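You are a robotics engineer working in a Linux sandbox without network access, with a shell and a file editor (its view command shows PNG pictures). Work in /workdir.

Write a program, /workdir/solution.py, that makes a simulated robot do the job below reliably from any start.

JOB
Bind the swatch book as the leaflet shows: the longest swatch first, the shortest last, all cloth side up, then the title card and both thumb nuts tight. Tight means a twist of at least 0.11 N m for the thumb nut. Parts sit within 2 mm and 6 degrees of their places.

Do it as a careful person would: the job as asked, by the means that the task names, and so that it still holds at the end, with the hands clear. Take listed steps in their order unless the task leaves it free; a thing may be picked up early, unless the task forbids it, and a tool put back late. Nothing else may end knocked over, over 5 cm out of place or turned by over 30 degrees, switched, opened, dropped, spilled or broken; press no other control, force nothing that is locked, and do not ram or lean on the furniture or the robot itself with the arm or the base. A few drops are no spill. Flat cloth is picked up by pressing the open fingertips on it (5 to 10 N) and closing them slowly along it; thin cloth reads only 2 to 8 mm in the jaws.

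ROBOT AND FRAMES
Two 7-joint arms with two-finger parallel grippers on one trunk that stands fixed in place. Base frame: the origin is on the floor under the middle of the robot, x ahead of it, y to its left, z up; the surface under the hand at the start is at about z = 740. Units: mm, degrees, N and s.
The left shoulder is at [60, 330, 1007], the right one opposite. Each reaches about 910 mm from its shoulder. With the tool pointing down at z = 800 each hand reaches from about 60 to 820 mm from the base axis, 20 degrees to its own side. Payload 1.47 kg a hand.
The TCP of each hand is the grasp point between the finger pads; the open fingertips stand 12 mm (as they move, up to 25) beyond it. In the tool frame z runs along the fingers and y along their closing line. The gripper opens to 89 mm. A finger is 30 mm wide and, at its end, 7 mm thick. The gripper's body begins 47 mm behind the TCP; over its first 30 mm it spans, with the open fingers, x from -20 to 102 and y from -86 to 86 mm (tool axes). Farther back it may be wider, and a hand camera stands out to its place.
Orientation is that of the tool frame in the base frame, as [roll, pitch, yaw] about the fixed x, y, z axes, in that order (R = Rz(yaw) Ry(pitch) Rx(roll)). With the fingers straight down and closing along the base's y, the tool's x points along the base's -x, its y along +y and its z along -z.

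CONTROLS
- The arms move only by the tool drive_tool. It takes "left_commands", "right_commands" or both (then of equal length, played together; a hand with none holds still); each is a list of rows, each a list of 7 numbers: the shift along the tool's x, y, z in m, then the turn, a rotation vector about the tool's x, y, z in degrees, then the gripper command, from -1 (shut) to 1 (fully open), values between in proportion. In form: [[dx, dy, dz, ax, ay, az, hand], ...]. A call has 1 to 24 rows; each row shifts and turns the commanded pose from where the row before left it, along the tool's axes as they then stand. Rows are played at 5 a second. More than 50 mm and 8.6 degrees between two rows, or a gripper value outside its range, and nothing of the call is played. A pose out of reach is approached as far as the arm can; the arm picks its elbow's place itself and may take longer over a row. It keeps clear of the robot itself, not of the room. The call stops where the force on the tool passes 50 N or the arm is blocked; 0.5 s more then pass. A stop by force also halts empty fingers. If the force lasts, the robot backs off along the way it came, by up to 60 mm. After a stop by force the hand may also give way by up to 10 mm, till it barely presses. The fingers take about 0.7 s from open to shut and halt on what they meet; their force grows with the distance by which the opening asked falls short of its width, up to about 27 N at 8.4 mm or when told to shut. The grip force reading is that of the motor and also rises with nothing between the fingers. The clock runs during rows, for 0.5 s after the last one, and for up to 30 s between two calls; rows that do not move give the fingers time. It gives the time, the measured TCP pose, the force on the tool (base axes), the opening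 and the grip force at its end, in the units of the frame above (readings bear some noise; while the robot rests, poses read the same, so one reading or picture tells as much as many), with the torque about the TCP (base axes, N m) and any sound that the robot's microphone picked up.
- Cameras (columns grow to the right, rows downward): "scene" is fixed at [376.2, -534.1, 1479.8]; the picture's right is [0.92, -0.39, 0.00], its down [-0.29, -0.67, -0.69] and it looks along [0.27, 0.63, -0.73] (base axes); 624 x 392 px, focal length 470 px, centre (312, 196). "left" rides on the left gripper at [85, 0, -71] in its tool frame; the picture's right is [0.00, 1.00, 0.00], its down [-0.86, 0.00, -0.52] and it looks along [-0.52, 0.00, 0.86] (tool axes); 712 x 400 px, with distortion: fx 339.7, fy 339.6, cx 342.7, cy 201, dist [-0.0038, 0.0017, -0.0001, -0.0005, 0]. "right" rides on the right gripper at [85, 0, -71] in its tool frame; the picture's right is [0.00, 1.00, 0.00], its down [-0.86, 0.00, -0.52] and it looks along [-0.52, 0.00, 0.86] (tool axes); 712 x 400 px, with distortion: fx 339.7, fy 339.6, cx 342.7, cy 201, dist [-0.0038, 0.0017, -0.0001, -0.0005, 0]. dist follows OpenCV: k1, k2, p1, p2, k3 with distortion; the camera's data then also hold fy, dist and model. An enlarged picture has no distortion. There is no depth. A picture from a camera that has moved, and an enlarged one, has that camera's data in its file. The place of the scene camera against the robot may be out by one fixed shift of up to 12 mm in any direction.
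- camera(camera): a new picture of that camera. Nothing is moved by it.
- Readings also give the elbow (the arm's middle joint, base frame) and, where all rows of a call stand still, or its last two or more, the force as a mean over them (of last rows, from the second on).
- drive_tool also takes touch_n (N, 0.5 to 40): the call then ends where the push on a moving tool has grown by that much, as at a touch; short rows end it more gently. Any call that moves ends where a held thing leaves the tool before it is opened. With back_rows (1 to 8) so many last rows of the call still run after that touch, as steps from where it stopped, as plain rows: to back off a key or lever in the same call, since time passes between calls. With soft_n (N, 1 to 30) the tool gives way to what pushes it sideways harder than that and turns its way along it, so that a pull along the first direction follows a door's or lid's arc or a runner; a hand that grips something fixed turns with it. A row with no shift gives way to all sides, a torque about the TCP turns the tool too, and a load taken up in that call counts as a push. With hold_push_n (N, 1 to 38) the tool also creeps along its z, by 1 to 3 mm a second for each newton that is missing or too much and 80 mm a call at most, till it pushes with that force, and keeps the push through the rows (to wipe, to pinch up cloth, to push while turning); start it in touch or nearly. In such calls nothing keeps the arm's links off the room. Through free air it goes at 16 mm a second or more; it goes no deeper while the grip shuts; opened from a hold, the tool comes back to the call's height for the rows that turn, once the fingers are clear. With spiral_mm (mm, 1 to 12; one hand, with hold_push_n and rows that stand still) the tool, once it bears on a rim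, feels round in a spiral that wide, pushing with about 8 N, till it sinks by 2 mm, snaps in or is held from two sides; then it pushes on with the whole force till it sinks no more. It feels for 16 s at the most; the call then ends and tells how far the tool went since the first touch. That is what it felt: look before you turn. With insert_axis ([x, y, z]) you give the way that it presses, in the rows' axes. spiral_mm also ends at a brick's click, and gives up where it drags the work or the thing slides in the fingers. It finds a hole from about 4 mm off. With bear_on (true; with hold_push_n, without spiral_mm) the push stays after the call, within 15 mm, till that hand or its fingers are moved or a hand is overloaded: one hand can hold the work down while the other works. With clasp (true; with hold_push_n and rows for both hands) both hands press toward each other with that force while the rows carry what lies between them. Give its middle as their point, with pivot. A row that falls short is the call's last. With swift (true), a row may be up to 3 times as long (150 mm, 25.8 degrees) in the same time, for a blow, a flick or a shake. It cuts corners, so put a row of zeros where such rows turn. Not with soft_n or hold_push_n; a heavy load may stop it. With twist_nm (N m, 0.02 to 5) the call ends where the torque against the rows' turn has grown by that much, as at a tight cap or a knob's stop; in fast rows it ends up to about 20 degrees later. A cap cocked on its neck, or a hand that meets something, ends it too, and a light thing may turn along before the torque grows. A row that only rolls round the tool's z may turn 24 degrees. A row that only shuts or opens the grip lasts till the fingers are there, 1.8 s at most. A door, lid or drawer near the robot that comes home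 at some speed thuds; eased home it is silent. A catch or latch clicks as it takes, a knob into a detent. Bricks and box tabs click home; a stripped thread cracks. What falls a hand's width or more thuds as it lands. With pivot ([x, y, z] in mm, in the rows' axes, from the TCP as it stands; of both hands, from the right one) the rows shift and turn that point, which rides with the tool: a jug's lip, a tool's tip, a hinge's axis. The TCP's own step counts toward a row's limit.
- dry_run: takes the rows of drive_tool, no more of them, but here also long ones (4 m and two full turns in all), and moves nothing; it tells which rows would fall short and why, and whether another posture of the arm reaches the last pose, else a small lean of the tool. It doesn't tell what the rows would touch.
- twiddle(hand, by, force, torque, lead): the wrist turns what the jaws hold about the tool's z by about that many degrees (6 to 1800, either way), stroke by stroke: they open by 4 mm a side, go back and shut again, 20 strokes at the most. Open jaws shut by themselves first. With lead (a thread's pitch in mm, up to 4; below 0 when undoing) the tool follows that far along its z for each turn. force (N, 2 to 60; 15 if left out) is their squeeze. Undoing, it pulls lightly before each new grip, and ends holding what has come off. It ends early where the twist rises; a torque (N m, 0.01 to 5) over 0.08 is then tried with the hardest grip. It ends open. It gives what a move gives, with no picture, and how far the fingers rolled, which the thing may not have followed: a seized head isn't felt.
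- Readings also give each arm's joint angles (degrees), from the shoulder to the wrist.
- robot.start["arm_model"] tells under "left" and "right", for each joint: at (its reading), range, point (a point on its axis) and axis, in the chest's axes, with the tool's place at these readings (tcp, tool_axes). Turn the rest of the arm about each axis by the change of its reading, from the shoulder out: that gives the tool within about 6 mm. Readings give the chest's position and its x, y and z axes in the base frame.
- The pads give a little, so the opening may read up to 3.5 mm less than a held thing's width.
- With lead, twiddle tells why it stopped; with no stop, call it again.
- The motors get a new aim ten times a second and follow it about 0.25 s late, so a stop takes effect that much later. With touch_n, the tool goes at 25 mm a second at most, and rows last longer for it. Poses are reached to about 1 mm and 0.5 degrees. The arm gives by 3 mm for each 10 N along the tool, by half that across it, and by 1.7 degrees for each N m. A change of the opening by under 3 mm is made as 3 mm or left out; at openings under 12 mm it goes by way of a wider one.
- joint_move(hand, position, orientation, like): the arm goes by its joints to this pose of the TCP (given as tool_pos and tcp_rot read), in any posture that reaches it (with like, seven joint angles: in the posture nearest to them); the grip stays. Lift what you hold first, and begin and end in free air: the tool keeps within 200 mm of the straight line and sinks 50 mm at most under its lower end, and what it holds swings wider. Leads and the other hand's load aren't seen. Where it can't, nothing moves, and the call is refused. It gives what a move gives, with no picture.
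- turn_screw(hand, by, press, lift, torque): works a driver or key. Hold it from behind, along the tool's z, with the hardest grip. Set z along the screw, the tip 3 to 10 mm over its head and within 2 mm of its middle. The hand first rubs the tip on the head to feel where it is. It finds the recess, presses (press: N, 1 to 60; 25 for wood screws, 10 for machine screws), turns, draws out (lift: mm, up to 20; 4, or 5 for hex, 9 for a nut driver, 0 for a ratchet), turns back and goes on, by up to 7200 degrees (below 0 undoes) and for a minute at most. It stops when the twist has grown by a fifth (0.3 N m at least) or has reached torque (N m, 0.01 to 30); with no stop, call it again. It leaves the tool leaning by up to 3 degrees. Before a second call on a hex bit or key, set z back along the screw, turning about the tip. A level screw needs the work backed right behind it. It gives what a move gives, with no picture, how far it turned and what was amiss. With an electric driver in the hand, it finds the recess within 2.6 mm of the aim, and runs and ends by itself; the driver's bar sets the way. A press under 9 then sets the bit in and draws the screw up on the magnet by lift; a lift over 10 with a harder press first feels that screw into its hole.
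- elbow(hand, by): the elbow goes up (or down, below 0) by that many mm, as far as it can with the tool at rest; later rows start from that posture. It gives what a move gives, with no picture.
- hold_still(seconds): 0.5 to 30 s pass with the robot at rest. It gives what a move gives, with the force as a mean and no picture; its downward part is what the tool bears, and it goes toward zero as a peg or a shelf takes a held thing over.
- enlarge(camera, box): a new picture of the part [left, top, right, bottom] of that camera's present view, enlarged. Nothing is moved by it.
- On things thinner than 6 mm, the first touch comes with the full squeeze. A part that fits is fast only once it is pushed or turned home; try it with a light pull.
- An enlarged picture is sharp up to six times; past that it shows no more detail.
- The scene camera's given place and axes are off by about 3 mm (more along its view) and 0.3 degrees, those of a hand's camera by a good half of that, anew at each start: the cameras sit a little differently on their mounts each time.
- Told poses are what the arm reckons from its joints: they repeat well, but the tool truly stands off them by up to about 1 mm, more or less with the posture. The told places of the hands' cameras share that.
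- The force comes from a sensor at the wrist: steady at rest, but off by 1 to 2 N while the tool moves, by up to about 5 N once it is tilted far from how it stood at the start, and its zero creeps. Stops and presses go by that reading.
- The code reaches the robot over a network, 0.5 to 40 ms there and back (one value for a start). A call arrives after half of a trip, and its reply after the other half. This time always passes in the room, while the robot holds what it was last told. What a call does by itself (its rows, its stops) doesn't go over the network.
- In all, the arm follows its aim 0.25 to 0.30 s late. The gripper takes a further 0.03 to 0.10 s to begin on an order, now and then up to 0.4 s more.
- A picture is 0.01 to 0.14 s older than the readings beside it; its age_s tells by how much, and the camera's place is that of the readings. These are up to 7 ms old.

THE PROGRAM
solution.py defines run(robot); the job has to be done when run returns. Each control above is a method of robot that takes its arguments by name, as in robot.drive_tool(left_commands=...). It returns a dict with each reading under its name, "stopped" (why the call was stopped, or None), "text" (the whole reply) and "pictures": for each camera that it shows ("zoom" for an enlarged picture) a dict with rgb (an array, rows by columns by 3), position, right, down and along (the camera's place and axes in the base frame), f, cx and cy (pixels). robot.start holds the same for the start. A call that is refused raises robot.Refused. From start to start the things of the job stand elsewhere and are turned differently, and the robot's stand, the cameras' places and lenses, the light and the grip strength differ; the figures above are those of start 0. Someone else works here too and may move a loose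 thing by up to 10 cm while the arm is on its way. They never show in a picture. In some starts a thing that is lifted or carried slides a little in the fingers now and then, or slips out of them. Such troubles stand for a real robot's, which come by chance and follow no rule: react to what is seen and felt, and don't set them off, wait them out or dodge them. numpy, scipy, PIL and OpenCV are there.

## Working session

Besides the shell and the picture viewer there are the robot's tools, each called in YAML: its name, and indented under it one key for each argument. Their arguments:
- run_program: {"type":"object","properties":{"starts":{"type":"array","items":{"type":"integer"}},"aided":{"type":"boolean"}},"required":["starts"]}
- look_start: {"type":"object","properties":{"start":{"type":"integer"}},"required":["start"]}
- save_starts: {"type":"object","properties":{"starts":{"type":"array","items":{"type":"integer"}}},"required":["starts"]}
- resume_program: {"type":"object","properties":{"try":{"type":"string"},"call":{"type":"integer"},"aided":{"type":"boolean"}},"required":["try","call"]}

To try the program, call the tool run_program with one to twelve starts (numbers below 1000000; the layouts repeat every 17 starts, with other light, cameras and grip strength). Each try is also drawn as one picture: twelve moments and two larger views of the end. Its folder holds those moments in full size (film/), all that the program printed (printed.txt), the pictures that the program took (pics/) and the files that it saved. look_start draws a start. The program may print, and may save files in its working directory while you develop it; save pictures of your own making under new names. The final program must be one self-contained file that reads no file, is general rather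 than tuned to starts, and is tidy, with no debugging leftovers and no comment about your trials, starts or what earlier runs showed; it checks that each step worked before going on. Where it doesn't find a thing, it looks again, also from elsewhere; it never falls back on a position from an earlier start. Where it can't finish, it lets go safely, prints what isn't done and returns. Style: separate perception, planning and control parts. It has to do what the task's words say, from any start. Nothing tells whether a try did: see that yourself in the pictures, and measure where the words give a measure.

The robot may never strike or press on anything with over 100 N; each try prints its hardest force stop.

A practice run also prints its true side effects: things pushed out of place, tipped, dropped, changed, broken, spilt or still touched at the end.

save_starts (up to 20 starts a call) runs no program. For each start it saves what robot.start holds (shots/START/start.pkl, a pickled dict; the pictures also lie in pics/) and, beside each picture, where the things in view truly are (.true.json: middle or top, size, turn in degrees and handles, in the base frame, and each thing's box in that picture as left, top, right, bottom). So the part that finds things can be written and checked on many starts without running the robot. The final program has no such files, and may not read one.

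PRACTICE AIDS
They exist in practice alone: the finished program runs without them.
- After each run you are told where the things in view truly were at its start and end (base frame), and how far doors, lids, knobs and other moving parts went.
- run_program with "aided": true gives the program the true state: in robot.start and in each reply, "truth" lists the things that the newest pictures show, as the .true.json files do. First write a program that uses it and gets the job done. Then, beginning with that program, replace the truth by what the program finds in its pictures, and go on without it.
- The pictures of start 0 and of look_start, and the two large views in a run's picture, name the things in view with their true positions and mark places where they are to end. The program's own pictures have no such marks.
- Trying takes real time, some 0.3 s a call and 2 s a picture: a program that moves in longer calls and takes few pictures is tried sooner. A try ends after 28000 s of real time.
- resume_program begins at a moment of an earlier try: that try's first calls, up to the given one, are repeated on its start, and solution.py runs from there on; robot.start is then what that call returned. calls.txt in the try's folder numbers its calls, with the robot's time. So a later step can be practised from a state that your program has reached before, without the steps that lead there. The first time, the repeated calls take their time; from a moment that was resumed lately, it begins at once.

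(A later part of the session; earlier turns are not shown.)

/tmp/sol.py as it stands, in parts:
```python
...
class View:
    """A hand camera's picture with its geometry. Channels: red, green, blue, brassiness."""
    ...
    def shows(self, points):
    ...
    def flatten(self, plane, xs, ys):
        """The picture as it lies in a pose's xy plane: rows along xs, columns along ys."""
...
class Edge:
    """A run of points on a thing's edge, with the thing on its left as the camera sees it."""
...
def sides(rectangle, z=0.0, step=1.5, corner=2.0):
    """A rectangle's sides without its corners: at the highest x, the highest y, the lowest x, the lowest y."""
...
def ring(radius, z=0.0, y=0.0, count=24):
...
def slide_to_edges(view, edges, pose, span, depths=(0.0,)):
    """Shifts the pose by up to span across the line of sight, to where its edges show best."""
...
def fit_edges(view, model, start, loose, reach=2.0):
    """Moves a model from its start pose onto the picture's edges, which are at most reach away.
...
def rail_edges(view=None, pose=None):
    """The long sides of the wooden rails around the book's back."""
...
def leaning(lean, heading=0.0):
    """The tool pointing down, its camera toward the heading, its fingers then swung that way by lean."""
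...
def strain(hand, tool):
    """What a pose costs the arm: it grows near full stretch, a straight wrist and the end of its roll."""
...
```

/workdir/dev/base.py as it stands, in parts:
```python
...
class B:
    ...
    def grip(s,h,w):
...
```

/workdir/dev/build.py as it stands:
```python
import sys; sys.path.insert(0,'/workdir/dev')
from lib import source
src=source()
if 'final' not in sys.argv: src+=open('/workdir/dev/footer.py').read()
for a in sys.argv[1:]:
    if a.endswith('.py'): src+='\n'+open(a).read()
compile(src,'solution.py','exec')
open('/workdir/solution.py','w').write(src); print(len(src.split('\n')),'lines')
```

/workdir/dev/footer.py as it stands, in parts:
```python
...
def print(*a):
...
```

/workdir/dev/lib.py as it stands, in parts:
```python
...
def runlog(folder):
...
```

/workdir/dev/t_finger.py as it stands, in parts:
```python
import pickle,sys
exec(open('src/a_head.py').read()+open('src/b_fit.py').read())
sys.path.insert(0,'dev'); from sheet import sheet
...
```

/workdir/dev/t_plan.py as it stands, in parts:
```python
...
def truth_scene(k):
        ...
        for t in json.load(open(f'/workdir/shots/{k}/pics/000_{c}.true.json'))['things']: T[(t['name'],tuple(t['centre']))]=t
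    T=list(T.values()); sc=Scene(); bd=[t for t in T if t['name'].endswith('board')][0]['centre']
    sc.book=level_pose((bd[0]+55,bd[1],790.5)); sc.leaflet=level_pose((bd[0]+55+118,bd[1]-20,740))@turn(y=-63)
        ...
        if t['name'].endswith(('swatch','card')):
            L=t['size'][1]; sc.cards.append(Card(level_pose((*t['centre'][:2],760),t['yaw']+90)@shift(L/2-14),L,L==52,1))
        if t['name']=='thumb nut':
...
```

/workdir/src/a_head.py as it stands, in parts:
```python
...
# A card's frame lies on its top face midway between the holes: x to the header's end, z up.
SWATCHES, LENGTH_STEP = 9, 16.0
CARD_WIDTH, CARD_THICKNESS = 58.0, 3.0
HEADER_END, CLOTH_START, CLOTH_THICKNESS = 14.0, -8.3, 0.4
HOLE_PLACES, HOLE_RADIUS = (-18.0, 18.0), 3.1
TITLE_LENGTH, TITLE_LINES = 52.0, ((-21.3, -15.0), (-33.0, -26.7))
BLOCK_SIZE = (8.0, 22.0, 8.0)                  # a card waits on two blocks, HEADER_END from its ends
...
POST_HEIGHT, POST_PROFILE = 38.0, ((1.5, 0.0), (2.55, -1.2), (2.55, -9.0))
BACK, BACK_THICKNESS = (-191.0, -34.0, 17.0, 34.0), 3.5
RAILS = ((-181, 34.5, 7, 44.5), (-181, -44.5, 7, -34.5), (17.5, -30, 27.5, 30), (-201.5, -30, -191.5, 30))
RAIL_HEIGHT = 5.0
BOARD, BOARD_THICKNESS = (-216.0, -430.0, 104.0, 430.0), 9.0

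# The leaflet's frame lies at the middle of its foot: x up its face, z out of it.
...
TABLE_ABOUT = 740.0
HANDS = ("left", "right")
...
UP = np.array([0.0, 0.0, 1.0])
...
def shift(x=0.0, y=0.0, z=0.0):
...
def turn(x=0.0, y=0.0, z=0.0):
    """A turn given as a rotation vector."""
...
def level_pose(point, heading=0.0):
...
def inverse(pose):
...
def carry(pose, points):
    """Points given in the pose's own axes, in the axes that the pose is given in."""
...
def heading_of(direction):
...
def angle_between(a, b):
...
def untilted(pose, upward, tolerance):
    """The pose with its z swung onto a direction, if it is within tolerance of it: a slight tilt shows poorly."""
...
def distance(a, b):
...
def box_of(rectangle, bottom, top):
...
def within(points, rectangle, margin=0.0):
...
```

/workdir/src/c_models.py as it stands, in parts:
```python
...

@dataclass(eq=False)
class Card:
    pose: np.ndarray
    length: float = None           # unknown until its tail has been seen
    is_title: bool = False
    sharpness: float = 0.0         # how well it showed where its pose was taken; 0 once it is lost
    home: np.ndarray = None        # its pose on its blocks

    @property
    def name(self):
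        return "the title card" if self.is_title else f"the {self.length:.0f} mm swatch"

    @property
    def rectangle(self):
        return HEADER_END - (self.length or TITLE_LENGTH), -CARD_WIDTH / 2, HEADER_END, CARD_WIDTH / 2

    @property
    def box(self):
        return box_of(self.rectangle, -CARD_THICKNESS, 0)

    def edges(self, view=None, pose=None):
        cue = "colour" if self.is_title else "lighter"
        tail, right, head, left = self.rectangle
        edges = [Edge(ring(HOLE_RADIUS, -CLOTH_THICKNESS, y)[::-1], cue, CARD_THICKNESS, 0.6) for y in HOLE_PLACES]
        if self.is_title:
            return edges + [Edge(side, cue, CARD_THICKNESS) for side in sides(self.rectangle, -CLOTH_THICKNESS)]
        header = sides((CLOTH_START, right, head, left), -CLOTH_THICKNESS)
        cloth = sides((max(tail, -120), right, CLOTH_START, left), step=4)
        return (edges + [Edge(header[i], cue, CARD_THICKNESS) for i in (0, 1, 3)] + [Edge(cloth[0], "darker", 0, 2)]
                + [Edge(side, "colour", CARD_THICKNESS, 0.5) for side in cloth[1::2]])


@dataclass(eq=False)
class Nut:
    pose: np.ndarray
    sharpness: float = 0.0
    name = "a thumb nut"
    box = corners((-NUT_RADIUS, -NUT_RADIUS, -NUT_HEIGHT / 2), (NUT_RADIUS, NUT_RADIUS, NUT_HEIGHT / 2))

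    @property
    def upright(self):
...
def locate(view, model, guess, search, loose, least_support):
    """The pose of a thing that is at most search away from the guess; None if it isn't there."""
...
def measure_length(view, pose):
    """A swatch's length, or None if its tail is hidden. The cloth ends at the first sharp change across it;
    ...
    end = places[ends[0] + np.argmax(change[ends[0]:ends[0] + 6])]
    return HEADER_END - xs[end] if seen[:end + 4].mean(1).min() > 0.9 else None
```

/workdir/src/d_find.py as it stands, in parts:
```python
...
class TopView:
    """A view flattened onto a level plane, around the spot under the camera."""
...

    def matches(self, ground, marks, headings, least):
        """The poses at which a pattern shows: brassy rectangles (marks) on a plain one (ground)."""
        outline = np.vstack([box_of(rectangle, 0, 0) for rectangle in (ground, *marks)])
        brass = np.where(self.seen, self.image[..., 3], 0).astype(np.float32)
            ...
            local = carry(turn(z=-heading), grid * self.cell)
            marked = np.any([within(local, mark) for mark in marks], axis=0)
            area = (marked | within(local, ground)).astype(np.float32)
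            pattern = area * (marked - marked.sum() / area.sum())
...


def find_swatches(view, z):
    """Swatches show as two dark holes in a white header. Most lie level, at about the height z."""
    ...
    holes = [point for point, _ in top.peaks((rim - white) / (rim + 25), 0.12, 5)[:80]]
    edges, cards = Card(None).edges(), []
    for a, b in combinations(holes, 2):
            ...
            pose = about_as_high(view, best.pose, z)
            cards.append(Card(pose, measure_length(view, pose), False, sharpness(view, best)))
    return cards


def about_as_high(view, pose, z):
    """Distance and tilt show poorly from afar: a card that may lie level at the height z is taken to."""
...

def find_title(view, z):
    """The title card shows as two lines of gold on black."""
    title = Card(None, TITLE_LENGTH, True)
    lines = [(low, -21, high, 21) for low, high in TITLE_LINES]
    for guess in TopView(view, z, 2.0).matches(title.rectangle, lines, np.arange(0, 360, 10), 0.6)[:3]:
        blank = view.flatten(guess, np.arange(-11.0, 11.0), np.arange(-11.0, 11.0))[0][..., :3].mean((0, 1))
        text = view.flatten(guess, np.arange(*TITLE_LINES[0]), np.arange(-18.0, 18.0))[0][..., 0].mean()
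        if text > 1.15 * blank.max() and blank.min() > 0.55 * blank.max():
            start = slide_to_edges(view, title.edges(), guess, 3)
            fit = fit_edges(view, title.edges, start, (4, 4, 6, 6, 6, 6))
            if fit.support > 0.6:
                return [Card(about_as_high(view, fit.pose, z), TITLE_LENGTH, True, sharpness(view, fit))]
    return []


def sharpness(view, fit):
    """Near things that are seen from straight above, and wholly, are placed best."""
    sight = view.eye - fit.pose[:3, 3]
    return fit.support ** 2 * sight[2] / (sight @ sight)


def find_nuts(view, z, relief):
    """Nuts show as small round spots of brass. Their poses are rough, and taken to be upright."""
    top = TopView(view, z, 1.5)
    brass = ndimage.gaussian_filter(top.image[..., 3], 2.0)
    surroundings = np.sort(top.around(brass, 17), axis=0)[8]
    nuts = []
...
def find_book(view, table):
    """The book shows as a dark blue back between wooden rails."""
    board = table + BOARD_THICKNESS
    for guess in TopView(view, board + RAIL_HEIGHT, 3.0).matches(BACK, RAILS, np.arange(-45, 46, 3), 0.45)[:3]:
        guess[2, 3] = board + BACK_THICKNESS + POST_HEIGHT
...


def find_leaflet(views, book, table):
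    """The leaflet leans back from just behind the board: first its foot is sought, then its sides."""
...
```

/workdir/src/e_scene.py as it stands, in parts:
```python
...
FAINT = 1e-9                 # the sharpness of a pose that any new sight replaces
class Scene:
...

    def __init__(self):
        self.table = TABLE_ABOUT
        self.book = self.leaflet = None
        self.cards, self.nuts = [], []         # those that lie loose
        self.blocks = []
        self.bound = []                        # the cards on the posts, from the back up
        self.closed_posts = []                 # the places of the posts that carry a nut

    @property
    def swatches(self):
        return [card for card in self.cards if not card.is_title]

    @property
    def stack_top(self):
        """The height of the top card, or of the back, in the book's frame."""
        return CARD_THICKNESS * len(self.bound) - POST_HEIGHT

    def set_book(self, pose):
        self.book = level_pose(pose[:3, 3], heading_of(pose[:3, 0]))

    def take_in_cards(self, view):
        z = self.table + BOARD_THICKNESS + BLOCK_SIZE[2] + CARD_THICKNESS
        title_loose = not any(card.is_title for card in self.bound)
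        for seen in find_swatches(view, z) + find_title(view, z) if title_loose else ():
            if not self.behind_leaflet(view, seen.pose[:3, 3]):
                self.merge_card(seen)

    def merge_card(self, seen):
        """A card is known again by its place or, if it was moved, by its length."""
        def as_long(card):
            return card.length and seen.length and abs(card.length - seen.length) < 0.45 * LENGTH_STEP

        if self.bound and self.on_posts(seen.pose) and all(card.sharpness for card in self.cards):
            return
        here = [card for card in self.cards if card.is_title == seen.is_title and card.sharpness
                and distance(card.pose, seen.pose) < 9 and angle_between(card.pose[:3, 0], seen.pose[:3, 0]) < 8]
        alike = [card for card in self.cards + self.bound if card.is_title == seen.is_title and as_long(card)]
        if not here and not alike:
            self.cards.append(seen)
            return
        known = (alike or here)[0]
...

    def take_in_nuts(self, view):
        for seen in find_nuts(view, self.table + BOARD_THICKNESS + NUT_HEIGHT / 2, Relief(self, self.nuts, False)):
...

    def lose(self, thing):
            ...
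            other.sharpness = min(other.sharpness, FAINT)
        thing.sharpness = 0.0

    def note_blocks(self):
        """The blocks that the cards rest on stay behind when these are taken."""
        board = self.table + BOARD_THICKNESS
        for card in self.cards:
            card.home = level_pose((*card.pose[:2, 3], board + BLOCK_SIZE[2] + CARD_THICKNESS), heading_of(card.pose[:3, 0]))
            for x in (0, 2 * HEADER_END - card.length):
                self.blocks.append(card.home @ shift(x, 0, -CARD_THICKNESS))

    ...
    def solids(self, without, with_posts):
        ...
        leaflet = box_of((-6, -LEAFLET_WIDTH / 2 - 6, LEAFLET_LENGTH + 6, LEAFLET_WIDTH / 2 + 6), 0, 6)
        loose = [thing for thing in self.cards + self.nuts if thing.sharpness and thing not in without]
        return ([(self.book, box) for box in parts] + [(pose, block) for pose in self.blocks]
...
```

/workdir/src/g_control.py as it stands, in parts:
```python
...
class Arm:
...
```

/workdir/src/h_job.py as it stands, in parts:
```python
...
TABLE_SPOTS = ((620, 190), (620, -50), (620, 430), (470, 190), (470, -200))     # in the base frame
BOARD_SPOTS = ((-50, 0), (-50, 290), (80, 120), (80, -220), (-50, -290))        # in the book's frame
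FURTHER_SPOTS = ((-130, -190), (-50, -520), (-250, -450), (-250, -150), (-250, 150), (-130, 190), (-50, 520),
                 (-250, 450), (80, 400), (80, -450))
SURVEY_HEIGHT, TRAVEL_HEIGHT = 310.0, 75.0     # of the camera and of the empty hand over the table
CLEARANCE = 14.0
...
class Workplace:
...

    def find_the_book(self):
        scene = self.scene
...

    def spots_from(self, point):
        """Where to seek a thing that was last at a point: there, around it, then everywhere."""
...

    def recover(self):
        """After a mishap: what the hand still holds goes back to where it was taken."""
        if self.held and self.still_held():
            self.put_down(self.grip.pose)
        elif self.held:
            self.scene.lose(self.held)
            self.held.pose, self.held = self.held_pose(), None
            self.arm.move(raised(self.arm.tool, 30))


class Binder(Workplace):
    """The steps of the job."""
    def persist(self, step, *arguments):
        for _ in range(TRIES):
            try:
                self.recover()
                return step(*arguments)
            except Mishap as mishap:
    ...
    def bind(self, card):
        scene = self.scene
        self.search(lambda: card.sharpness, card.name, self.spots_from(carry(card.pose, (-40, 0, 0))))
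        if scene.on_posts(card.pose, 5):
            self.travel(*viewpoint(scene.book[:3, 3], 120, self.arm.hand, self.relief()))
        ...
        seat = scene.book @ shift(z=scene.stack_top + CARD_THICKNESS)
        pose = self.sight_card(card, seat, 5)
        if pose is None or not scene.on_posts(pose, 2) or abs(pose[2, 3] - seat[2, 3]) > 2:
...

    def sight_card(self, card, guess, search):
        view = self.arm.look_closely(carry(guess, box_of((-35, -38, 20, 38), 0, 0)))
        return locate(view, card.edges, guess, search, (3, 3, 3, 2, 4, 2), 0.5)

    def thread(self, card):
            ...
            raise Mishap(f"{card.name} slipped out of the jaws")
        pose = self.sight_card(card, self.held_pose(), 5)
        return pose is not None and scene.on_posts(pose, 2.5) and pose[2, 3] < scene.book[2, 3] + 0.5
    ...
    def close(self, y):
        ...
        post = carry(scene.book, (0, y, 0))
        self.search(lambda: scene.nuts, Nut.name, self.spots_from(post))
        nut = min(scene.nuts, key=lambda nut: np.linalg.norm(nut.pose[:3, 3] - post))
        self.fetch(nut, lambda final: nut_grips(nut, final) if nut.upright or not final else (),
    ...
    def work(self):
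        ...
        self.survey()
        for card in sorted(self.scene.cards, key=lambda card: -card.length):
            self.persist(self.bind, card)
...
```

View /workdir/pics/m.png

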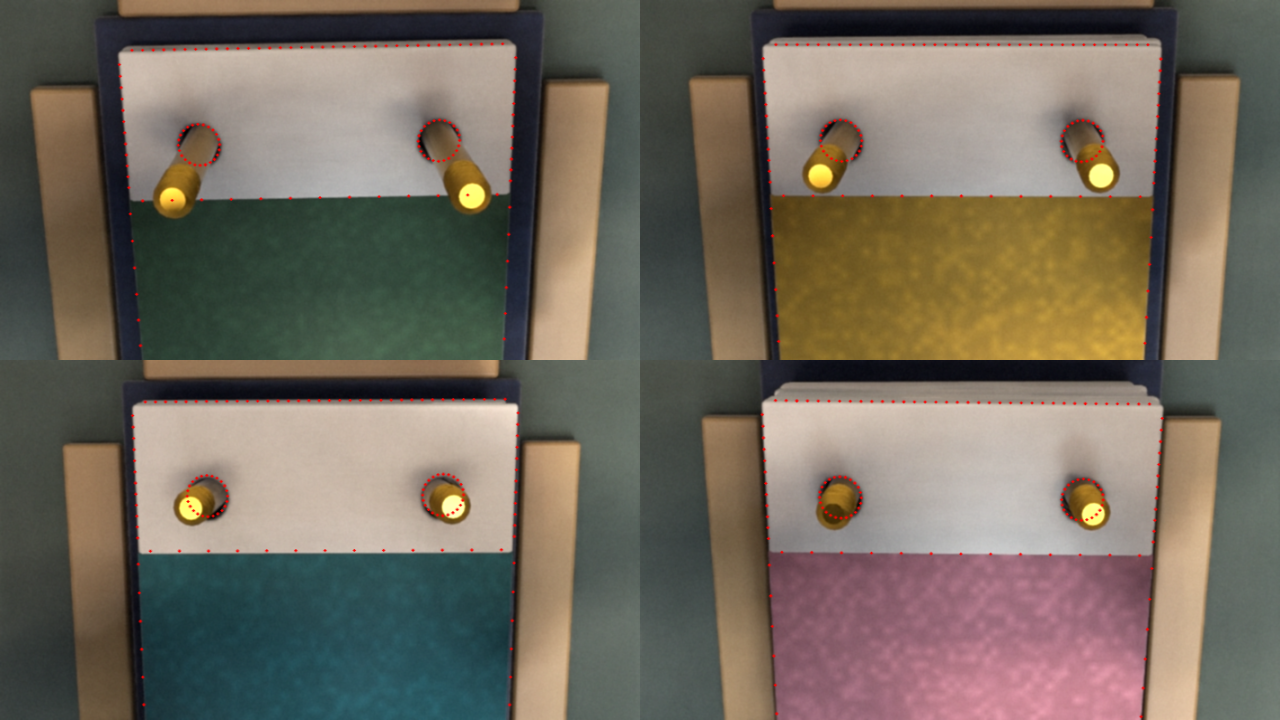

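```bash
cd /workdir && python - <<'E'
def sub(p,a,b,c=1):
    s=open(p).read(); assert s.count(a)>=1,(p,a); open(p,'w').write(s.replace(a,b) if c==0 else s.replace(a,b,c))
def between(p,a,b,new):
    s=open(p).read(); i=s.index(a); j=s.index(b,i) if b else len(s); open(p,'w').write(s[:i]+new+s[j:])
sub('src/a_head.py','SWATCHES, LENGTH_STEP = 9, 16.0\n','SWATCH_LENGTHS = (198, 182, 166, 150, 134, 118, 102, 86, 70)\n')
sub('src/a_head.py','TITLE_LENGTH, TITLE_LINES = 52.0,','TITLE_LENGTH, TITLE_LINES = 52,')
sub('src/a_head.py','RAIL_HEIGHT = 5.0\n','RAIL_HEIGHT = 5.0\nBESIDE_RAILS = ((-195, 46, 30, 58), (-195, -58, 30, -46), (29, -46, 40, 46), (10, 33, 29, 46), (10, -46, 29, -33))\n')
between('src/c_models.py','@dataclass(eq=False)\nclass Card','@dataclass(eq=False)\nclass Nut','''@dataclass(eq=False)
class Card:
    length: int = None             # unknown while its tail hasn't shown
    pose: np.ndarray = None
    sharpness: float = 0.0         # how well it showed where its pose was taken; 0 while it is lost
    home: np.ndarray = None        # its pose on its blocks

    @property
    def is_title(self):
        return self.length == TITLE_LENGTH

    @property
    def name(self):
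        return "the title card" if self.is_title else f"the {self.length} mm swatch"

    @property
    def rectangle(self):
        return HEADER_END - (self.length or TITLE_LENGTH), -CARD_WIDTH / 2, HEADER_END, CARD_WIDTH / 2

    @property
    def box(self):
        return box_of(self.rectangle, -CARD_THICKNESS, 0)

    def lies_at(self, pose):
        return distance(self.pose, pose) < 9 and angle_between(self.pose[:3, 0], pose[:3, 0]) < 8

    def edges(self, view=None, pose=None):
        cue = "colour" if self.is_title else "lighter"
        tail, right, head, left = self.rectangle
        edges = [Edge(ring(HOLE_RADIUS, -CLOTH_THICKNESS, y)[::-1], cue, CARD_THICKNESS, 0.6) for y in HOLE_PLACES]
        if self.is_title:
            return edges + [Edge(side, cue, CARD_THICKNESS) for side in sides(self.rectangle, -CLOTH_THICKNESS)]
        header = sides((CLOTH_START, right, head, left), -CLOTH_THICKNESS)
        cloth = sides((max(tail, -120), right, CLOTH_START, left), step=4)
        return (edges + [Edge(header[i], cue, CARD_THICKNESS) for i in (0, 1, 3)] + [Edge(cloth[0], "darker", 0, 2)]
                + [Edge(side, "colour", CARD_THICKNESS, 0.5) for side in cloth[1::2]])

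    def stacked_edges(self, view=None, pose=None):
        """On the posts the holes are filled, and a white header hardly shows against the one under it."""
        if self.is_title:
            return self.edges()[2:]
        cloth = sides((-35, -CARD_WIDTH / 2, CLOTH_START, CARD_WIDTH / 2))
        return [Edge(cloth[0], "darker")] + [Edge(side, "colour", CARD_THICKNESS) for side in cloth[1::2]]


''')
sub('src/c_models.py','''    return HEADER_END - xs[end] if seen[:end + 4].mean(1).min() > 0.9 else None
''','''    if seen[:end + 4].mean(1).min() < 0.9:
        return None
    return next((length for length in SWATCH_LENGTHS if abs(HEADER_END - xs[end] - length) < 6), None)
''')
p='src/d_find.py'
sub(p,'''    def matches(self, ground, marks, headings, least):
        """The poses at which a pattern shows: brassy rectangles (marks) on a plain one (ground)."""
        outline = np.vstack([box_of(rectangle, 0, 0) for rectangle in (ground, *marks)])''','''    def matches(self, marks, grounds, headings, least):
        """The poses at which a pattern shows: brassy rectangles (marks) against plain ones (grounds)."""
        outline = np.vstack([box_of(rectangle, 0, 0) for rectangle in (*marks, *grounds)])''')
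sub(p,'''            marked = np.any([within(local, mark) for mark in marks], axis=0)
            area = (marked | within(local, ground)).astype(np.float32)''','''            marked, plain = (np.any([within(local, part) for part in parts], axis=0) for parts in (marks, grounds))
            area = (marked | plain).astype(np.float32)''')
sub(p,'edges, cards = Card(None).edges(), []','edges, cards = Card().edges(), []')
sub(p,'cards.append(Card(pose, measure_length(view, pose), False, sharpness(view, best)))','cards.append(Card(measure_length(view, pose), pose, sharpness(view, best)))')
between(p,'def find_title','def sharpness','''def find_title(view, z):
    """The title card shows as two lines of gold on plain dark grey."""
    title, lines = Card(TITLE_LENGTH), [(low, -21, high, 21) for low, high in TITLE_LINES]
    fits = []
    for guess in TopView(view, z, 2.0).matches(lines, [title.rectangle], np.arange(0, 360, 10), 0.55)[:4]:
        for pose in (guess, guess @ shift(TITLE_LINES[0][1] + TITLE_LINES[1][0]) @ turn(z=180)):
            start = slide_to_edges(view, title.edges(), pose, 3)
            fits.append(fit_edges(view, title.edges, start, (4, 4, 6, 8, 8, 6)))
    fits = [fit for fit in fits if fit.support > 0.6 and looks_like_title(view, fit.pose)]
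    return [Card(TITLE_LENGTH, about_as_high(view, fit.pose, z), sharpness(view, fit))
            for fit in sorted(fits, key=lambda fit: -fit.support)[:1]]


def looks_like_title(view, pose):
    def patch(x0, y0, x1, y1):
        image, seen = view.flatten(pose, np.arange(x0, x1), np.arange(y0, y1))
        return image[..., :3].reshape(-1, 3) if seen.all() else np.full((1, 3), np.nan)

    plain = np.vstack([patch(-11, -12, 11, 12), patch(-11, -25, -6, 25), patch(6, -25, 11, 25)])
    grey = plain.mean(0)
    gold = np.array([patch(low, -16, high, 16).mean(0) for low, high in TITLE_LINES]) / grey
    return (np.all(plain.std(0) < 0.15 * grey + 2) and grey.min() > 0.55 * grey.max()
            and np.all(gold[:, 0] > 1.15) and np.all(gold[:, 0] > 1.1 * gold[:, 2]))


''')
sub(p,'''"""The book shows as a dark blue back between wooden rails."""''','''"""The book lies between wooden rails on a green board."""''')
sub(p,'.matches(BACK, RAILS, np.arange(-45, 46, 3), 0.45)[:3]','.matches(RAILS, BESIDE_RAILS, np.arange(-45, 46, 3), 0.45)[:3]')

p='src/e_scene.py'
between(p,'    def __init__(self):\n        self.table','    def take_in_nuts','''    def __init__(self):
        self.table = TABLE_ABOUT
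        self.book = self.leaflet = None
        self.cards = [Card(length) for length in (*SWATCH_LENGTHS, TITLE_LENGTH)]      # the loose ones, in their order
        self.strangers = []                    # swatches that were seen without their tails
        self.nuts, self.blocks = [], []
        self.bound = []                        # the cards on the posts, from the back up
        self.closed_posts = []                 # the places of the posts that carry a nut

    @property
    def stack_top(self):
        """The height of the top card, or of the back, in the book's frame."""
        return CARD_THICKNESS * len(self.bound) - POST_HEIGHT

    def set_book(self, pose):
        """Where the book has clearly shifted, the board has, with all that is on it."""
        pose = level_pose(pose[:3, 3], heading_of(pose[:3, 0]))
        if self.book is not None and not self.on_posts(pose, 3):
            motion = pose @ inverse(self.book)
            self.blocks = [motion @ block for block in self.blocks]
            for thing in self.cards + self.nuts + self.bound:
                if thing.pose is not None:
                    thing.pose, thing.sharpness = motion @ thing.pose, min(thing.sharpness, FAINT)
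            for card in self.cards:
                card.home = None if card.home is None else motion @ card.home
        self.book = pose

    def take_in_cards(self, view):
        z = self.table + BOARD_THICKNESS + BLOCK_SIZE[2] + CARD_THICKNESS
        for seen in find_swatches(view, z) + find_title(view, z) if self.cards else ():
            if not self.behind_leaflet(view, seen.pose[:3, 3]):
                self.merge_card(seen)
        self.strangers = [stranger for stranger in self.strangers
                          if not any(card.sharpness and card.lies_at(stranger.pose) for card in self.cards)]

    def merge_card(self, seen):
        """A card is known again by its place or, if it was lost or moved, by its length."""
        alike = next((card for card in self.cards if card.length == seen.length), None)
        here = [card for card in self.cards if card.sharpness and card.lies_at(seen.pose)]
        if alike and not alike.sharpness:
            known = alike
            for covered in here:
                covered.sharpness = 0.0
        elif here:
            known = here[0] if seen.sharpness > here[0].sharpness and here[0].is_title == seen.is_title else None
        elif self.on_posts(seen.pose, 12):
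            known = None
        else:
            known = alike
            if not seen.length and not any(stranger.lies_at(seen.pose) for stranger in self.strangers):
                self.strangers.append(seen)
        if known:
            known.pose, known.sharpness = untilted(seen.pose, UP, 2.5), seen.sharpness

''')
sub(p,'''            card.home = level_pose((*card.pose[:2, 3], board + BLOCK_SIZE[2] + CARD_THICKNESS), heading_of(card.pose[:3, 0]))
''','''            card.home = level_pose((*card.pose[:2, 3], z), heading_of(card.pose[:3, 0]))
''')
sub(p,'''        board = self.table + BOARD_THICKNESS
        for card in self.cards:
            card.home''','''        z = self.table + BOARD_THICKNESS + BLOCK_SIZE[2] + CARD_THICKNESS
        for card in self.cards:
            card.home''')
sub(p,'''        loose = [thing for thing in self.cards + self.nuts if thing.sharpness and thing not in without]''','''        loose = [thing for thing in self.cards + self.strangers + self.nuts if thing.sharpness and thing not in without]''')

p='src/h_job.py'
between(p,'    def find_the_book','    def spots_from','''    def find_the_book(self, spots):
        """Finds the book by its rails and then, from close by, its posts."""
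        scene = self.scene
        for view in self.views(spots):
            pose = find_book(view, scene.table)
            if pose is None:
                continue
            if scene.leaflet is not None and scene.on_posts(pose, 3):
                return
            scene.set_book(pose)
            tool = scene.book @ shift(-30, 0, 50) @ leaning(10)
            self.travel(min(HANDS, key=lambda hand: strain(hand, tool) + (hand != self.arm.hand)), tool)
            view = self.arm.look_closely(carry(scene.book, box_of((-20, -38, 20, 38), -10, 0)))
            if self.sight_posts(view, 9, height_known=scene.leaflet is not None) or scene.closed_posts:
                return
        raise Unfinished("the book's back and its posts were not found")

    def survey(self):
        scene = self.scene
        self.find_the_book(TABLE_SPOTS)
        scene.table = scene.book[2, 3] - POST_HEIGHT - BACK_THICKNESS - BOARD_THICKNESS
        views = list(self.views(self.around_book(BOARD_SPOTS)))
        scene.leaflet = find_leaflet(views, scene.book, scene.table)
        for view in views:
            scene.take_in_cards(view)
        for view in views:
            scene.take_in_nuts(view)
        if not self.search(lambda: all(card.sharpness for card in scene.cards), self.around_book(FURTHER_SPOTS)):
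            raise Unfinished(f"{next(card for card in scene.cards if not card.sharpness).name} was not found")
        scene.note_blocks()

    def take_in(self, view):
        self.scene.take_in_cards(view)
        self.scene.take_in_nuts(view)

    def search(self, found, spots):
        """Looks at one spot after another until found() holds, and at each unmeasured swatch from above."""
        scene, views = self.scene, self.views(spots)
        while not found():
            if scene.strangers and not all(card.sharpness for card in scene.cards):
                stranger = scene.strangers[0]
                for view in self.views(carry(stranger.pose, TAIL_SPOTS), 0.85 * SURVEY_HEIGHT):
                    self.take_in(view)
                    if stranger not in scene.strangers:
                        break
                else:
                    scene.strangers.remove(stranger)
                    scene.unmeasured.append(stranger)
                continue
            view = next(views, None)
            if view is None:
                return False
            self.take_in(view)
        return True

''')
sub(p,'SURVEY_HEIGHT, TRAVEL','TAIL_SPOTS = ((-60, 0, 0), (-30, 70, 0), (-90, -70, 0))                         # in a card\'s frame\nSURVEY_HEIGHT, TRAVEL')
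sub('src/e_scene.py','''        self.nuts, self.blocks = [], []
''','''        self.unmeasured = []                   # and those whose tails don't show from anywhere
        self.nuts, self.blocks = [], []
''')
sub('src/e_scene.py','''not any(stranger.lies_at(seen.pose) for stranger in self.strangers):''','''not any(other.lies_at(seen.pose) for other in self.strangers + self.unmeasured):''')
sub('src/e_scene.py','''        thing.sharpness = 0.0

''','''        thing.sharpness, self.strangers, self.unmeasured = 0.0, [], []

''')
between(p,'    def recover(self):','class Binder','''    def recover(self):
        """After a mishap: what the hand still holds goes back to where it was taken, and the book is sought anew."""
        if self.held and self.still_held():
            self.put_down(self.grip.pose)
        elif self.held:
            self.scene.lose(self.held)
            self.let_go()
        self.find_the_book(self.spots_from(carry(self.scene.book, (-70, 0, 0))))


''')
sub(p,'''        for _ in range(TRIES):
            try:
                self.recover()
''','''        for attempt in range(TRIES):
            try:
                if attempt:
                    self.recover()
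''')
sub(p,'''        self.search(lambda: card.sharpness, card.name, self.spots_from(carry(card.pose, (-40, 0, 0))))
''','''        if not self.search(lambda: card.sharpness, self.spots_from(carry(card.pose, (-40, 0, 0)))):
            if len(scene.unmeasured) != 1 or card.is_title:
                raise Unfinished(f"{card.name} was not found")
            card.pose, card.sharpness = scene.unmeasured.pop().pose, FAINT
''')
sub(p,'pose = self.sight_card(card, seat, 5)','pose = self.sight_card(card.stacked_edges, seat, 2)')
sub(p,'pose = self.sight_card(card, self.held_pose(), 5)','pose = self.sight_card(card.edges, self.held_pose(), 5)')
sub(p,'def sight_card(self, card, guess, search):','def sight_card(self, model, guess, search):')
sub(p,'return locate(view, card.edges, guess, search, (3, 3, 3, 2, 4, 2), 0.5)','return locate(view, model, guess, search, (3, 3, 3, 2, 4, 2), 0.5)')
sub(p,'''        self.search(lambda: scene.nuts, Nut.name, self.spots_from(post))
''','''        if not self.search(lambda: scene.nuts, self.spots_from(post)):
            raise Unfinished(f"{Nut.name} was not found")
''')
sub(p,'for card in sorted(self.scene.cards, key=lambda card: -card.length):','for card in list(self.scene.cards):')
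sub('dev/t_plan.py',"sc=Scene(); bd","sc=Scene(); sc.cards=[]; bd")
sub('dev/t_plan.py',"Card(level_pose((*t['centre'][:2],760),t['yaw']+90)@shift(L/2-14),L,L==52,1)","Card(round(L),level_pose((*t['centre'][:2],760),t['yaw']+90)@shift(L/2-14),1)")
E
python dev/t_title.py; python - <<'E'
import sys; sys.path.insert(0,'/workdir/dev')
from t_title import *
n=m=0; bad=[]
for name,v,true in views():
    inview=v.shows(carry(true,Card(52).box)); f=find_title(v,760)
    if inview: n+=1; m+=bool(f); bad+=[] if f else [name]
    k=int(name[4:].split('#')[0]) if name.startswith('008') else 0
    book=truth_scene(k).book if not(name.startswith('015') and int(name[4:])>222) else level_pose((714,119,790.5),1)
    p=find_book(v,740); vis=v.shows(carry(book,[(22,0,-36),(-100,40,-36),(-100,-40,-36)]))
    if (p is None and vis) or (p is not None and distance(p,book)>3.5): print('book',name,vis,None if p is None else (inverse(book)@p)[:3,3], 'h%.0f'%(v.eye[2]-760))
print(n,m,bad)
L=runlog('015_start0')
for n,z,l in ((40,755.3,198),(64,758.3,182),(89,761.3,166),(104,764.3,150),(123,767.3,134),(137,770.3,118),(151,773.3,102),(170,776.3,86),(187,779.3,70)):
    e=L[n]; v=View(e['picture'],e['tool'],e['place'],e['width']); c=Card(l,level_pose((714.3,134.7,z)))
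    f=fit_edges(v,c.stacked_edges,slide_to_edges(v,c.stacked_edges(),c.pose,2,np.linspace(-3,3,5)),(3,3,3,2,4,2)); print('%.2f'%f.support,f.pose[:3,3]-c.pose[:3,3],'%.2f'%heading_of(f.pose[:3,0]))
E
```

```text
2 38
book 011_start0#86 True None h163
book 012_start0#80 True None h158
book 012_start0#89 True None h291
book 008_2#4 True [ 3.18  1.63 -0.24] h316
book 008_11#3 True None h327
book 008_11#4 True [ 3.99  0.18 -0.43] h315
38 38 []
1.00 [-0.21  0.39  0.69] 0.02
0.97 [0.09 0.29 1.37] 0.36
1.00 [0.42 0.05 0.67] -0.33
1.00 [ 0.67 -2.14  0.25] -0.25
1.00 [0.62 0.05 1.06] -0.11
0.98 [ 1.34 -0.75  4.22] -0.29
1.00 [ 0.29 -1.1   3.55] -0.01
0.88 [ 0.47 -0.6   3.09] -0.92
0.89 [-0.01 -0.4   2.54] -0.99
```

```bash
cd /workdir && python - <<'E'
import sys; sys.path.insert(0,'/workdir/dev')
from t_title import *
L=runlog('015_start0')
def mA(c):
    header=sides((CLOTH_START,-29,14,29),-CLOTH_THICKNESS); cloth=sides((-35,-29,CLOTH_START,29),step=3)
    return [Edge(header[i],'lighter',3) for i in (1,3)]+[Edge(cloth[0],'darker',0,2)]+[Edge(s,'colour',3,0.5) for s in cloth[1::2]]
def mB(c):
    return mA(c)+[Edge(ring(HOLE_RADIUS,-CLOTH_THICKNESS,y)[::-1][np.r_[18:24,0:5]],'lighter',0,1) for y in HOLE_PLACES]
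for m in (mA,mB):
  for n,z,l in ((40,755.3,198),(64,758.3,182),(89,761.3,166),(104,764.3,150),(123,767.3,134),(137,770.3,118),(151,773.3,102),(170,776.3,86),(187,779.3,70)):
    e=L[n]; v=View(e['picture'],e['tool'],e['place'],e['width']); c=Card(l,level_pose((714.3,134.7,z))); E=m(c)
    f=fit_edges(v,lambda *_:E,slide_to_edges(v,E,c.pose,2,np.linspace(-3,3,5)),(3,3,3,1,1,2)); print('%.2f'%f.support,f.pose[:3,3]-c.pose[:3,3],'%.2f'%heading_of(f.pose[:3,0]),end=' | ')
  print()
for name,v,true in views():
    if name in ('011_start0#86','012_start0#80','012_start0#89','008_11#3','015#226','015#209','015#153','015#73'):
        k=int(name[4:].split('#')[0]) if name.startswith('008') else 0
        b=truth_scene(k).book; f=fit_edges(v,rail_edges,slide_to_edges(v,rail_edges(),b,2),(5,5,.2,.1,.1,3)); print(name,'%.2f'%f.support,f.pose[:3,3]-b[:3,3])
E
```

```text
1.00 [-0.3   0.36  0.1 ] 0.01 | 1.00 [-0.05  0.3   0.76] 0.39 | 1.00 [0.36 0.05 0.23] -0.33 | 1.00 [ 0.63 -2.13 -0.3 ] -0.24 | 1.00 [0.53 0.03 0.6 ] -0.15 | 0.99 [-0.3  -0.04 -0.07] -0.56 | 0.98 [-0.23 -0.53 -0.28] -0.10 | 1.00 [-0.43  0.07  0.09] -0.28 | 1.00 [-0.53  0.2  -0.16] -0.31 | 
0.98 [-0.29  0.34  0.12] -0.01 | 1.00 [-0.03  0.28  0.77] 0.38 | 0.98 [0.37 0.06 0.25] -0.34 | 0.94 [ 0.65 -2.13 -0.23] -0.23 | 1.00 [0.54 0.02 0.6 ] -0.15 | 0.94 [-0.24 -0.03 -0.  ] -0.54 | 0.81 [-0.2  -0.53 -0.2 ] -0.08 | 1.00 [-0.38  0.07  0.12] -0.29 | 0.89 [-0.51  0.18 -0.15] -0.33 | 
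011_start0#86 0.79 [ 0.95  0.51 -0.62]
012_start0#80 0.88 [ 1.07  1.57 -0.48]
012_start0#89 0.68 [ 1.42  1.26 -0.52]
008_11#3 0.62 [ 2.51 -0.77  0.11]
015#73 1.00 [ 1.1   1.29 -0.42]
015#153 1.00 [ 1.91  0.85 -0.52]
015#209 0.79 [ 1.44  0.76 -0.21]
015#226 0.42 [ 1.32 -1.16 -0.2 ]
```

```bash
cd /workdir && cat > dev/ed.py <<'E'
def sub(p,a,b,c=1):
    p='/workdir/src/'+p; s=open(p).read(); assert s.count(a)>=1,(p,a); open(p,'w').write(s.replace(a,b) if c==0 else s.replace(a,b,c))
def between(p,a,b,new):
    p='/workdir/src/'+p; s=open(p).read(); i=s.index(a); j=s.index(b,i) if b else len(s); open(p,'w').write(s[:i]+new+s[j:])
E
python - <<'E'
import sys; sys.path.insert(0,'/workdir/dev')
from ed import *
between('c_models.py','        cloth = sides((-35,','@dataclass(eq=False)\nclass Nut','''        _, right, head, left = self.rectangle
        header = sides((CLOTH_START, right, head, left), -CLOTH_THICKNESS)
        cloth = sides((-35, right, CLOTH_START, left), step=3)
        return ([Edge(side, "lighter", CARD_THICKNESS) for side in header[1::2]] + [Edge(cloth[0], "darker", 0, 2)]
                + [Edge(side, "colour", CARD_THICKNESS, 0.5) for side in cloth[1::2]])


''')
p='h_job.py'
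between(p,'    def find_the_book','        scene.table = scene.book','''    def find_the_book(self, spots):
        """Finds the book by its rails and then, from close by, by its posts; tells whether it did."""
        scene = self.scene
        known = scene.book is not None
        for view in self.views(spots):
            pose = find_book(view, scene.table)
            if pose is None and known:
                pose = locate(view, rail_edges, scene.book, 2, (1, 1, 0.2, 0.1, 0.1, 0.5), 0.55)
            if pose is None:
                continue
            if known and scene.on_posts(pose, 4):
                return True
            scene.set_book(pose)
            tool = scene.book @ shift(-30, 0, 50) @ leaning(10)
            self.travel(min(HANDS, key=lambda hand: strain(hand, tool) + (hand != self.arm.hand)), tool)
            view = self.arm.look_closely(carry(scene.book, box_of((-20, -38, 20, 38), -10, 0)))
            if self.sight_posts(view, 9, height_known=known) or known:
                return True
        return False

    def survey(self):
        scene = self.scene
        if not self.find_the_book(TABLE_SPOTS):
            raise Unfinished("the book's back and its posts were not found")
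''')
sub(p,'self.find_the_book(self.spots_from(carry(self.scene.book, (-70, 0, 0))))','self.find_the_book(self.around_book(BOOK_SPOTS))')
sub(p,'BOARD_SPOTS = ','BOOK_SPOTS = ((-70, 0), (-70, 100), (-70, -100), (-170, 0), (30, 0))            # in the book\'s frame\nBOARD_SPOTS = ')
sub(p,"(80, -220), (-50, -290))        # in the book's frame","(80, -220), (-50, -290))")
E
sed -i "s/def _survey_unused//" dev/footer.py; python dev/build.py
```

```text
1599 lines
```

run_program:
  starts: [0,4]
  aided: true

```text
start 0: the program ran to its end; ended at 286 s after 215 calls; force stops 0; side effects: none; picture: runs/016_start0/film.png
truly, at the start (base frame, mm): red swatch middle [634.0, -68.0, 758.0], turned -88.0 degrees; green swatch middle [642.0, 426.0, 758.0], turned -91.0 degrees; cream swatch middle [640.0, 244.0, 758.0], turned -89.0 degrees; blue swatch middle [628.0, -247.0, 758.0], turned -88.0 degrees; yellow swatch middle [626.0, 25.0, 758.0], turned -91.0 degrees; purple swatch middle [624.0, 514.0, 758.0], turned -89.0 degrees; teal swatch middle [622.0, -157.0, 758.0], turned -88.0 degrees; orange swatch middle [575.0, 335.0, 758.0], turned -91.0 degrees; pink swatch middle [713.0, 334.0, 758.0], turned -89.0 degrees; title card middle [762.0, 24.0, 758.0], turned -90.0 degrees; thumb nut middle [750.0, -123.0, 756.0], turned -96.0 degrees; thumb nut middle [765.0, -22.0, 756.0], turned 91.0 degrees; book back middle [628.0, 134.0, 770.0], turned -90.0 degrees; swatch work board middle [659.0, 134.0, 748.0], turned -90.0 degrees
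truly, at the end (base frame, mm): red swatch middle [629.0, 135.0, 754.0], turned -90.0 degrees; green swatch middle [637.0, 135.0, 757.0], turned -90.0 degrees; cream swatch middle [645.0, 134.0, 760.0], turned -90.0 degrees; blue swatch middle [653.0, 133.0, 763.0], turned -90.0 degrees; yellow swatch middle [661.0, 134.0, 766.0], turned -90.0 degrees; purple swatch middle [669.0, 136.0, 769.0], turned -92.0 degrees; teal swatch middle [677.0, 136.0, 772.0], turned -92.0 degrees; orange swatch middle [685.0, 134.0, 775.0], turned -90.0 degrees; pink swatch middle [693.0, 135.0, 778.0], turned -90.0 degrees; title card middle [702.0, 134.0, 781.0], turned -90.0 degrees; thumb nut middle [750.0, -123.0, 756.0], turned -96.0 degrees; thumb nut middle [765.0, -22.0, 756.0], turned 91.0 degrees; swatch work board middle [659.0, 134.0, 748.0], turned -90.0 degrees; book back middle [628.0, 134.0, 770.0], turned -90.0 degrees; swatch book leaflet middle [932.0, 146.0, 873.0], turned -91.0 degrees
Trying again: the title card doesn't lie on the stack.
Trying again: there is no room to take the title card.
Trying again: the title card is no longer where it was.
Trying again: there is no room to take the title card.
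Trying again: there is no room to take the title card.
Trying again: there is no room to take the title card.
Trying again: there is no room to take the title card.
Trying again: there is no room to take the title card.
Not done: there is no room to take the title card.
END 215 calls

start 4: the program ran to its end; ended at 336 s after 277 calls; force stops 0; side effects: none; picture: runs/016_start4/film.png
truly, at the start (base frame, mm): red swatch middle [584.0, -18.0, 758.0], turned -88.0 degrees; green swatch middle [592.0, 476.0, 758.0], turned -91.0 degrees; cream swatch middle [590.0, 294.0, 758.0], turned -89.0 degrees; blue swatch middle [578.0, -197.0, 758.0], turned -88.0 degrees; yellow swatch middle [576.0, 75.0, 758.0], turned -91.0 degrees; purple swatch middle [574.0, 564.0, 758.0], turned -89.0 degrees; teal swatch middle [572.0, -107.0, 758.0], turned -88.0 degrees; orange swatch middle [525.0, 385.0, 758.0], turned -91.0 degrees; pink swatch middle [663.0, 384.0, 758.0], turned -89.0 degrees; title card middle [712.0, 74.0, 758.0], turned -90.0 degrees; thumb nut middle [653.0, -118.0, 756.0], turned 166.0 degrees; thumb nut middle [667.0, -293.0, 747.0], turned 70.0 degrees; book back middle [578.0, 184.0, 770.0], turned -90.0 degrees; swatch work board middle [609.0, 184.0, 748.0], turned -90.0 degrees; swatch book leaflet middle [873.0, 170.0, 873.0], turned -90.0 degrees
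truly, at the end (base frame, mm): red swatch middle [579.0, 185.0, 754.0], turned -90.0 degrees; green swatch middle [586.0, 185.0, 757.0], turned -90.0 degrees; cream swatch middle [595.0, 185.0, 760.0], turned -90.0 degrees; blue swatch middle [602.0, 185.0, 763.0], turned -90.0 degrees; yellow swatch middle [611.0, 183.0, 766.0], turned -88.0 degrees; purple swatch middle [618.0, 186.0, 769.0], turned -90.0 degrees; teal swatch middle [626.0, 186.0, 772.0], turned -91.0 degrees; orange swatch middle [635.0, 185.0, 775.0], turned -90.0 degrees; pink swatch middle [643.0, 186.0, 778.0], turned -90.0 degrees; title card middle [651.0, 186.0, 783.0], turned -90.0 degrees; thumb nut middle [653.0, -118.0, 756.0], turned 166.0 degrees; thumb nut middle [667.0, -293.0, 747.0], turned 70.0 degrees; swatch work board middle [609.0, 184.0, 748.0], turned -90.0 degrees; book back middle [578.0, 185.0, 770.0], turned -90.0 degrees; swatch book leaflet middle [873.0, 170.0, 873.0], turned -90.0 degrees
Trying again: the 86 mm swatch would not go onto the posts.
Trying again: the 86 mm swatch would not go onto the posts.
Trying again: the title card doesn't lie on the stack.
Trying again: there is no room to take the title card.
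Trying again: there is no room to take the title card.
Trying again: the title card doesn't lie on the stack.
Trying again: there is no room to take the title card.
Trying again: there is no room to take the title card.
Trying again: there is no room to take the title card.
Trying again: there is no room to take the title card.
Not done: there is no room to take the title card.
END 277 calls
```

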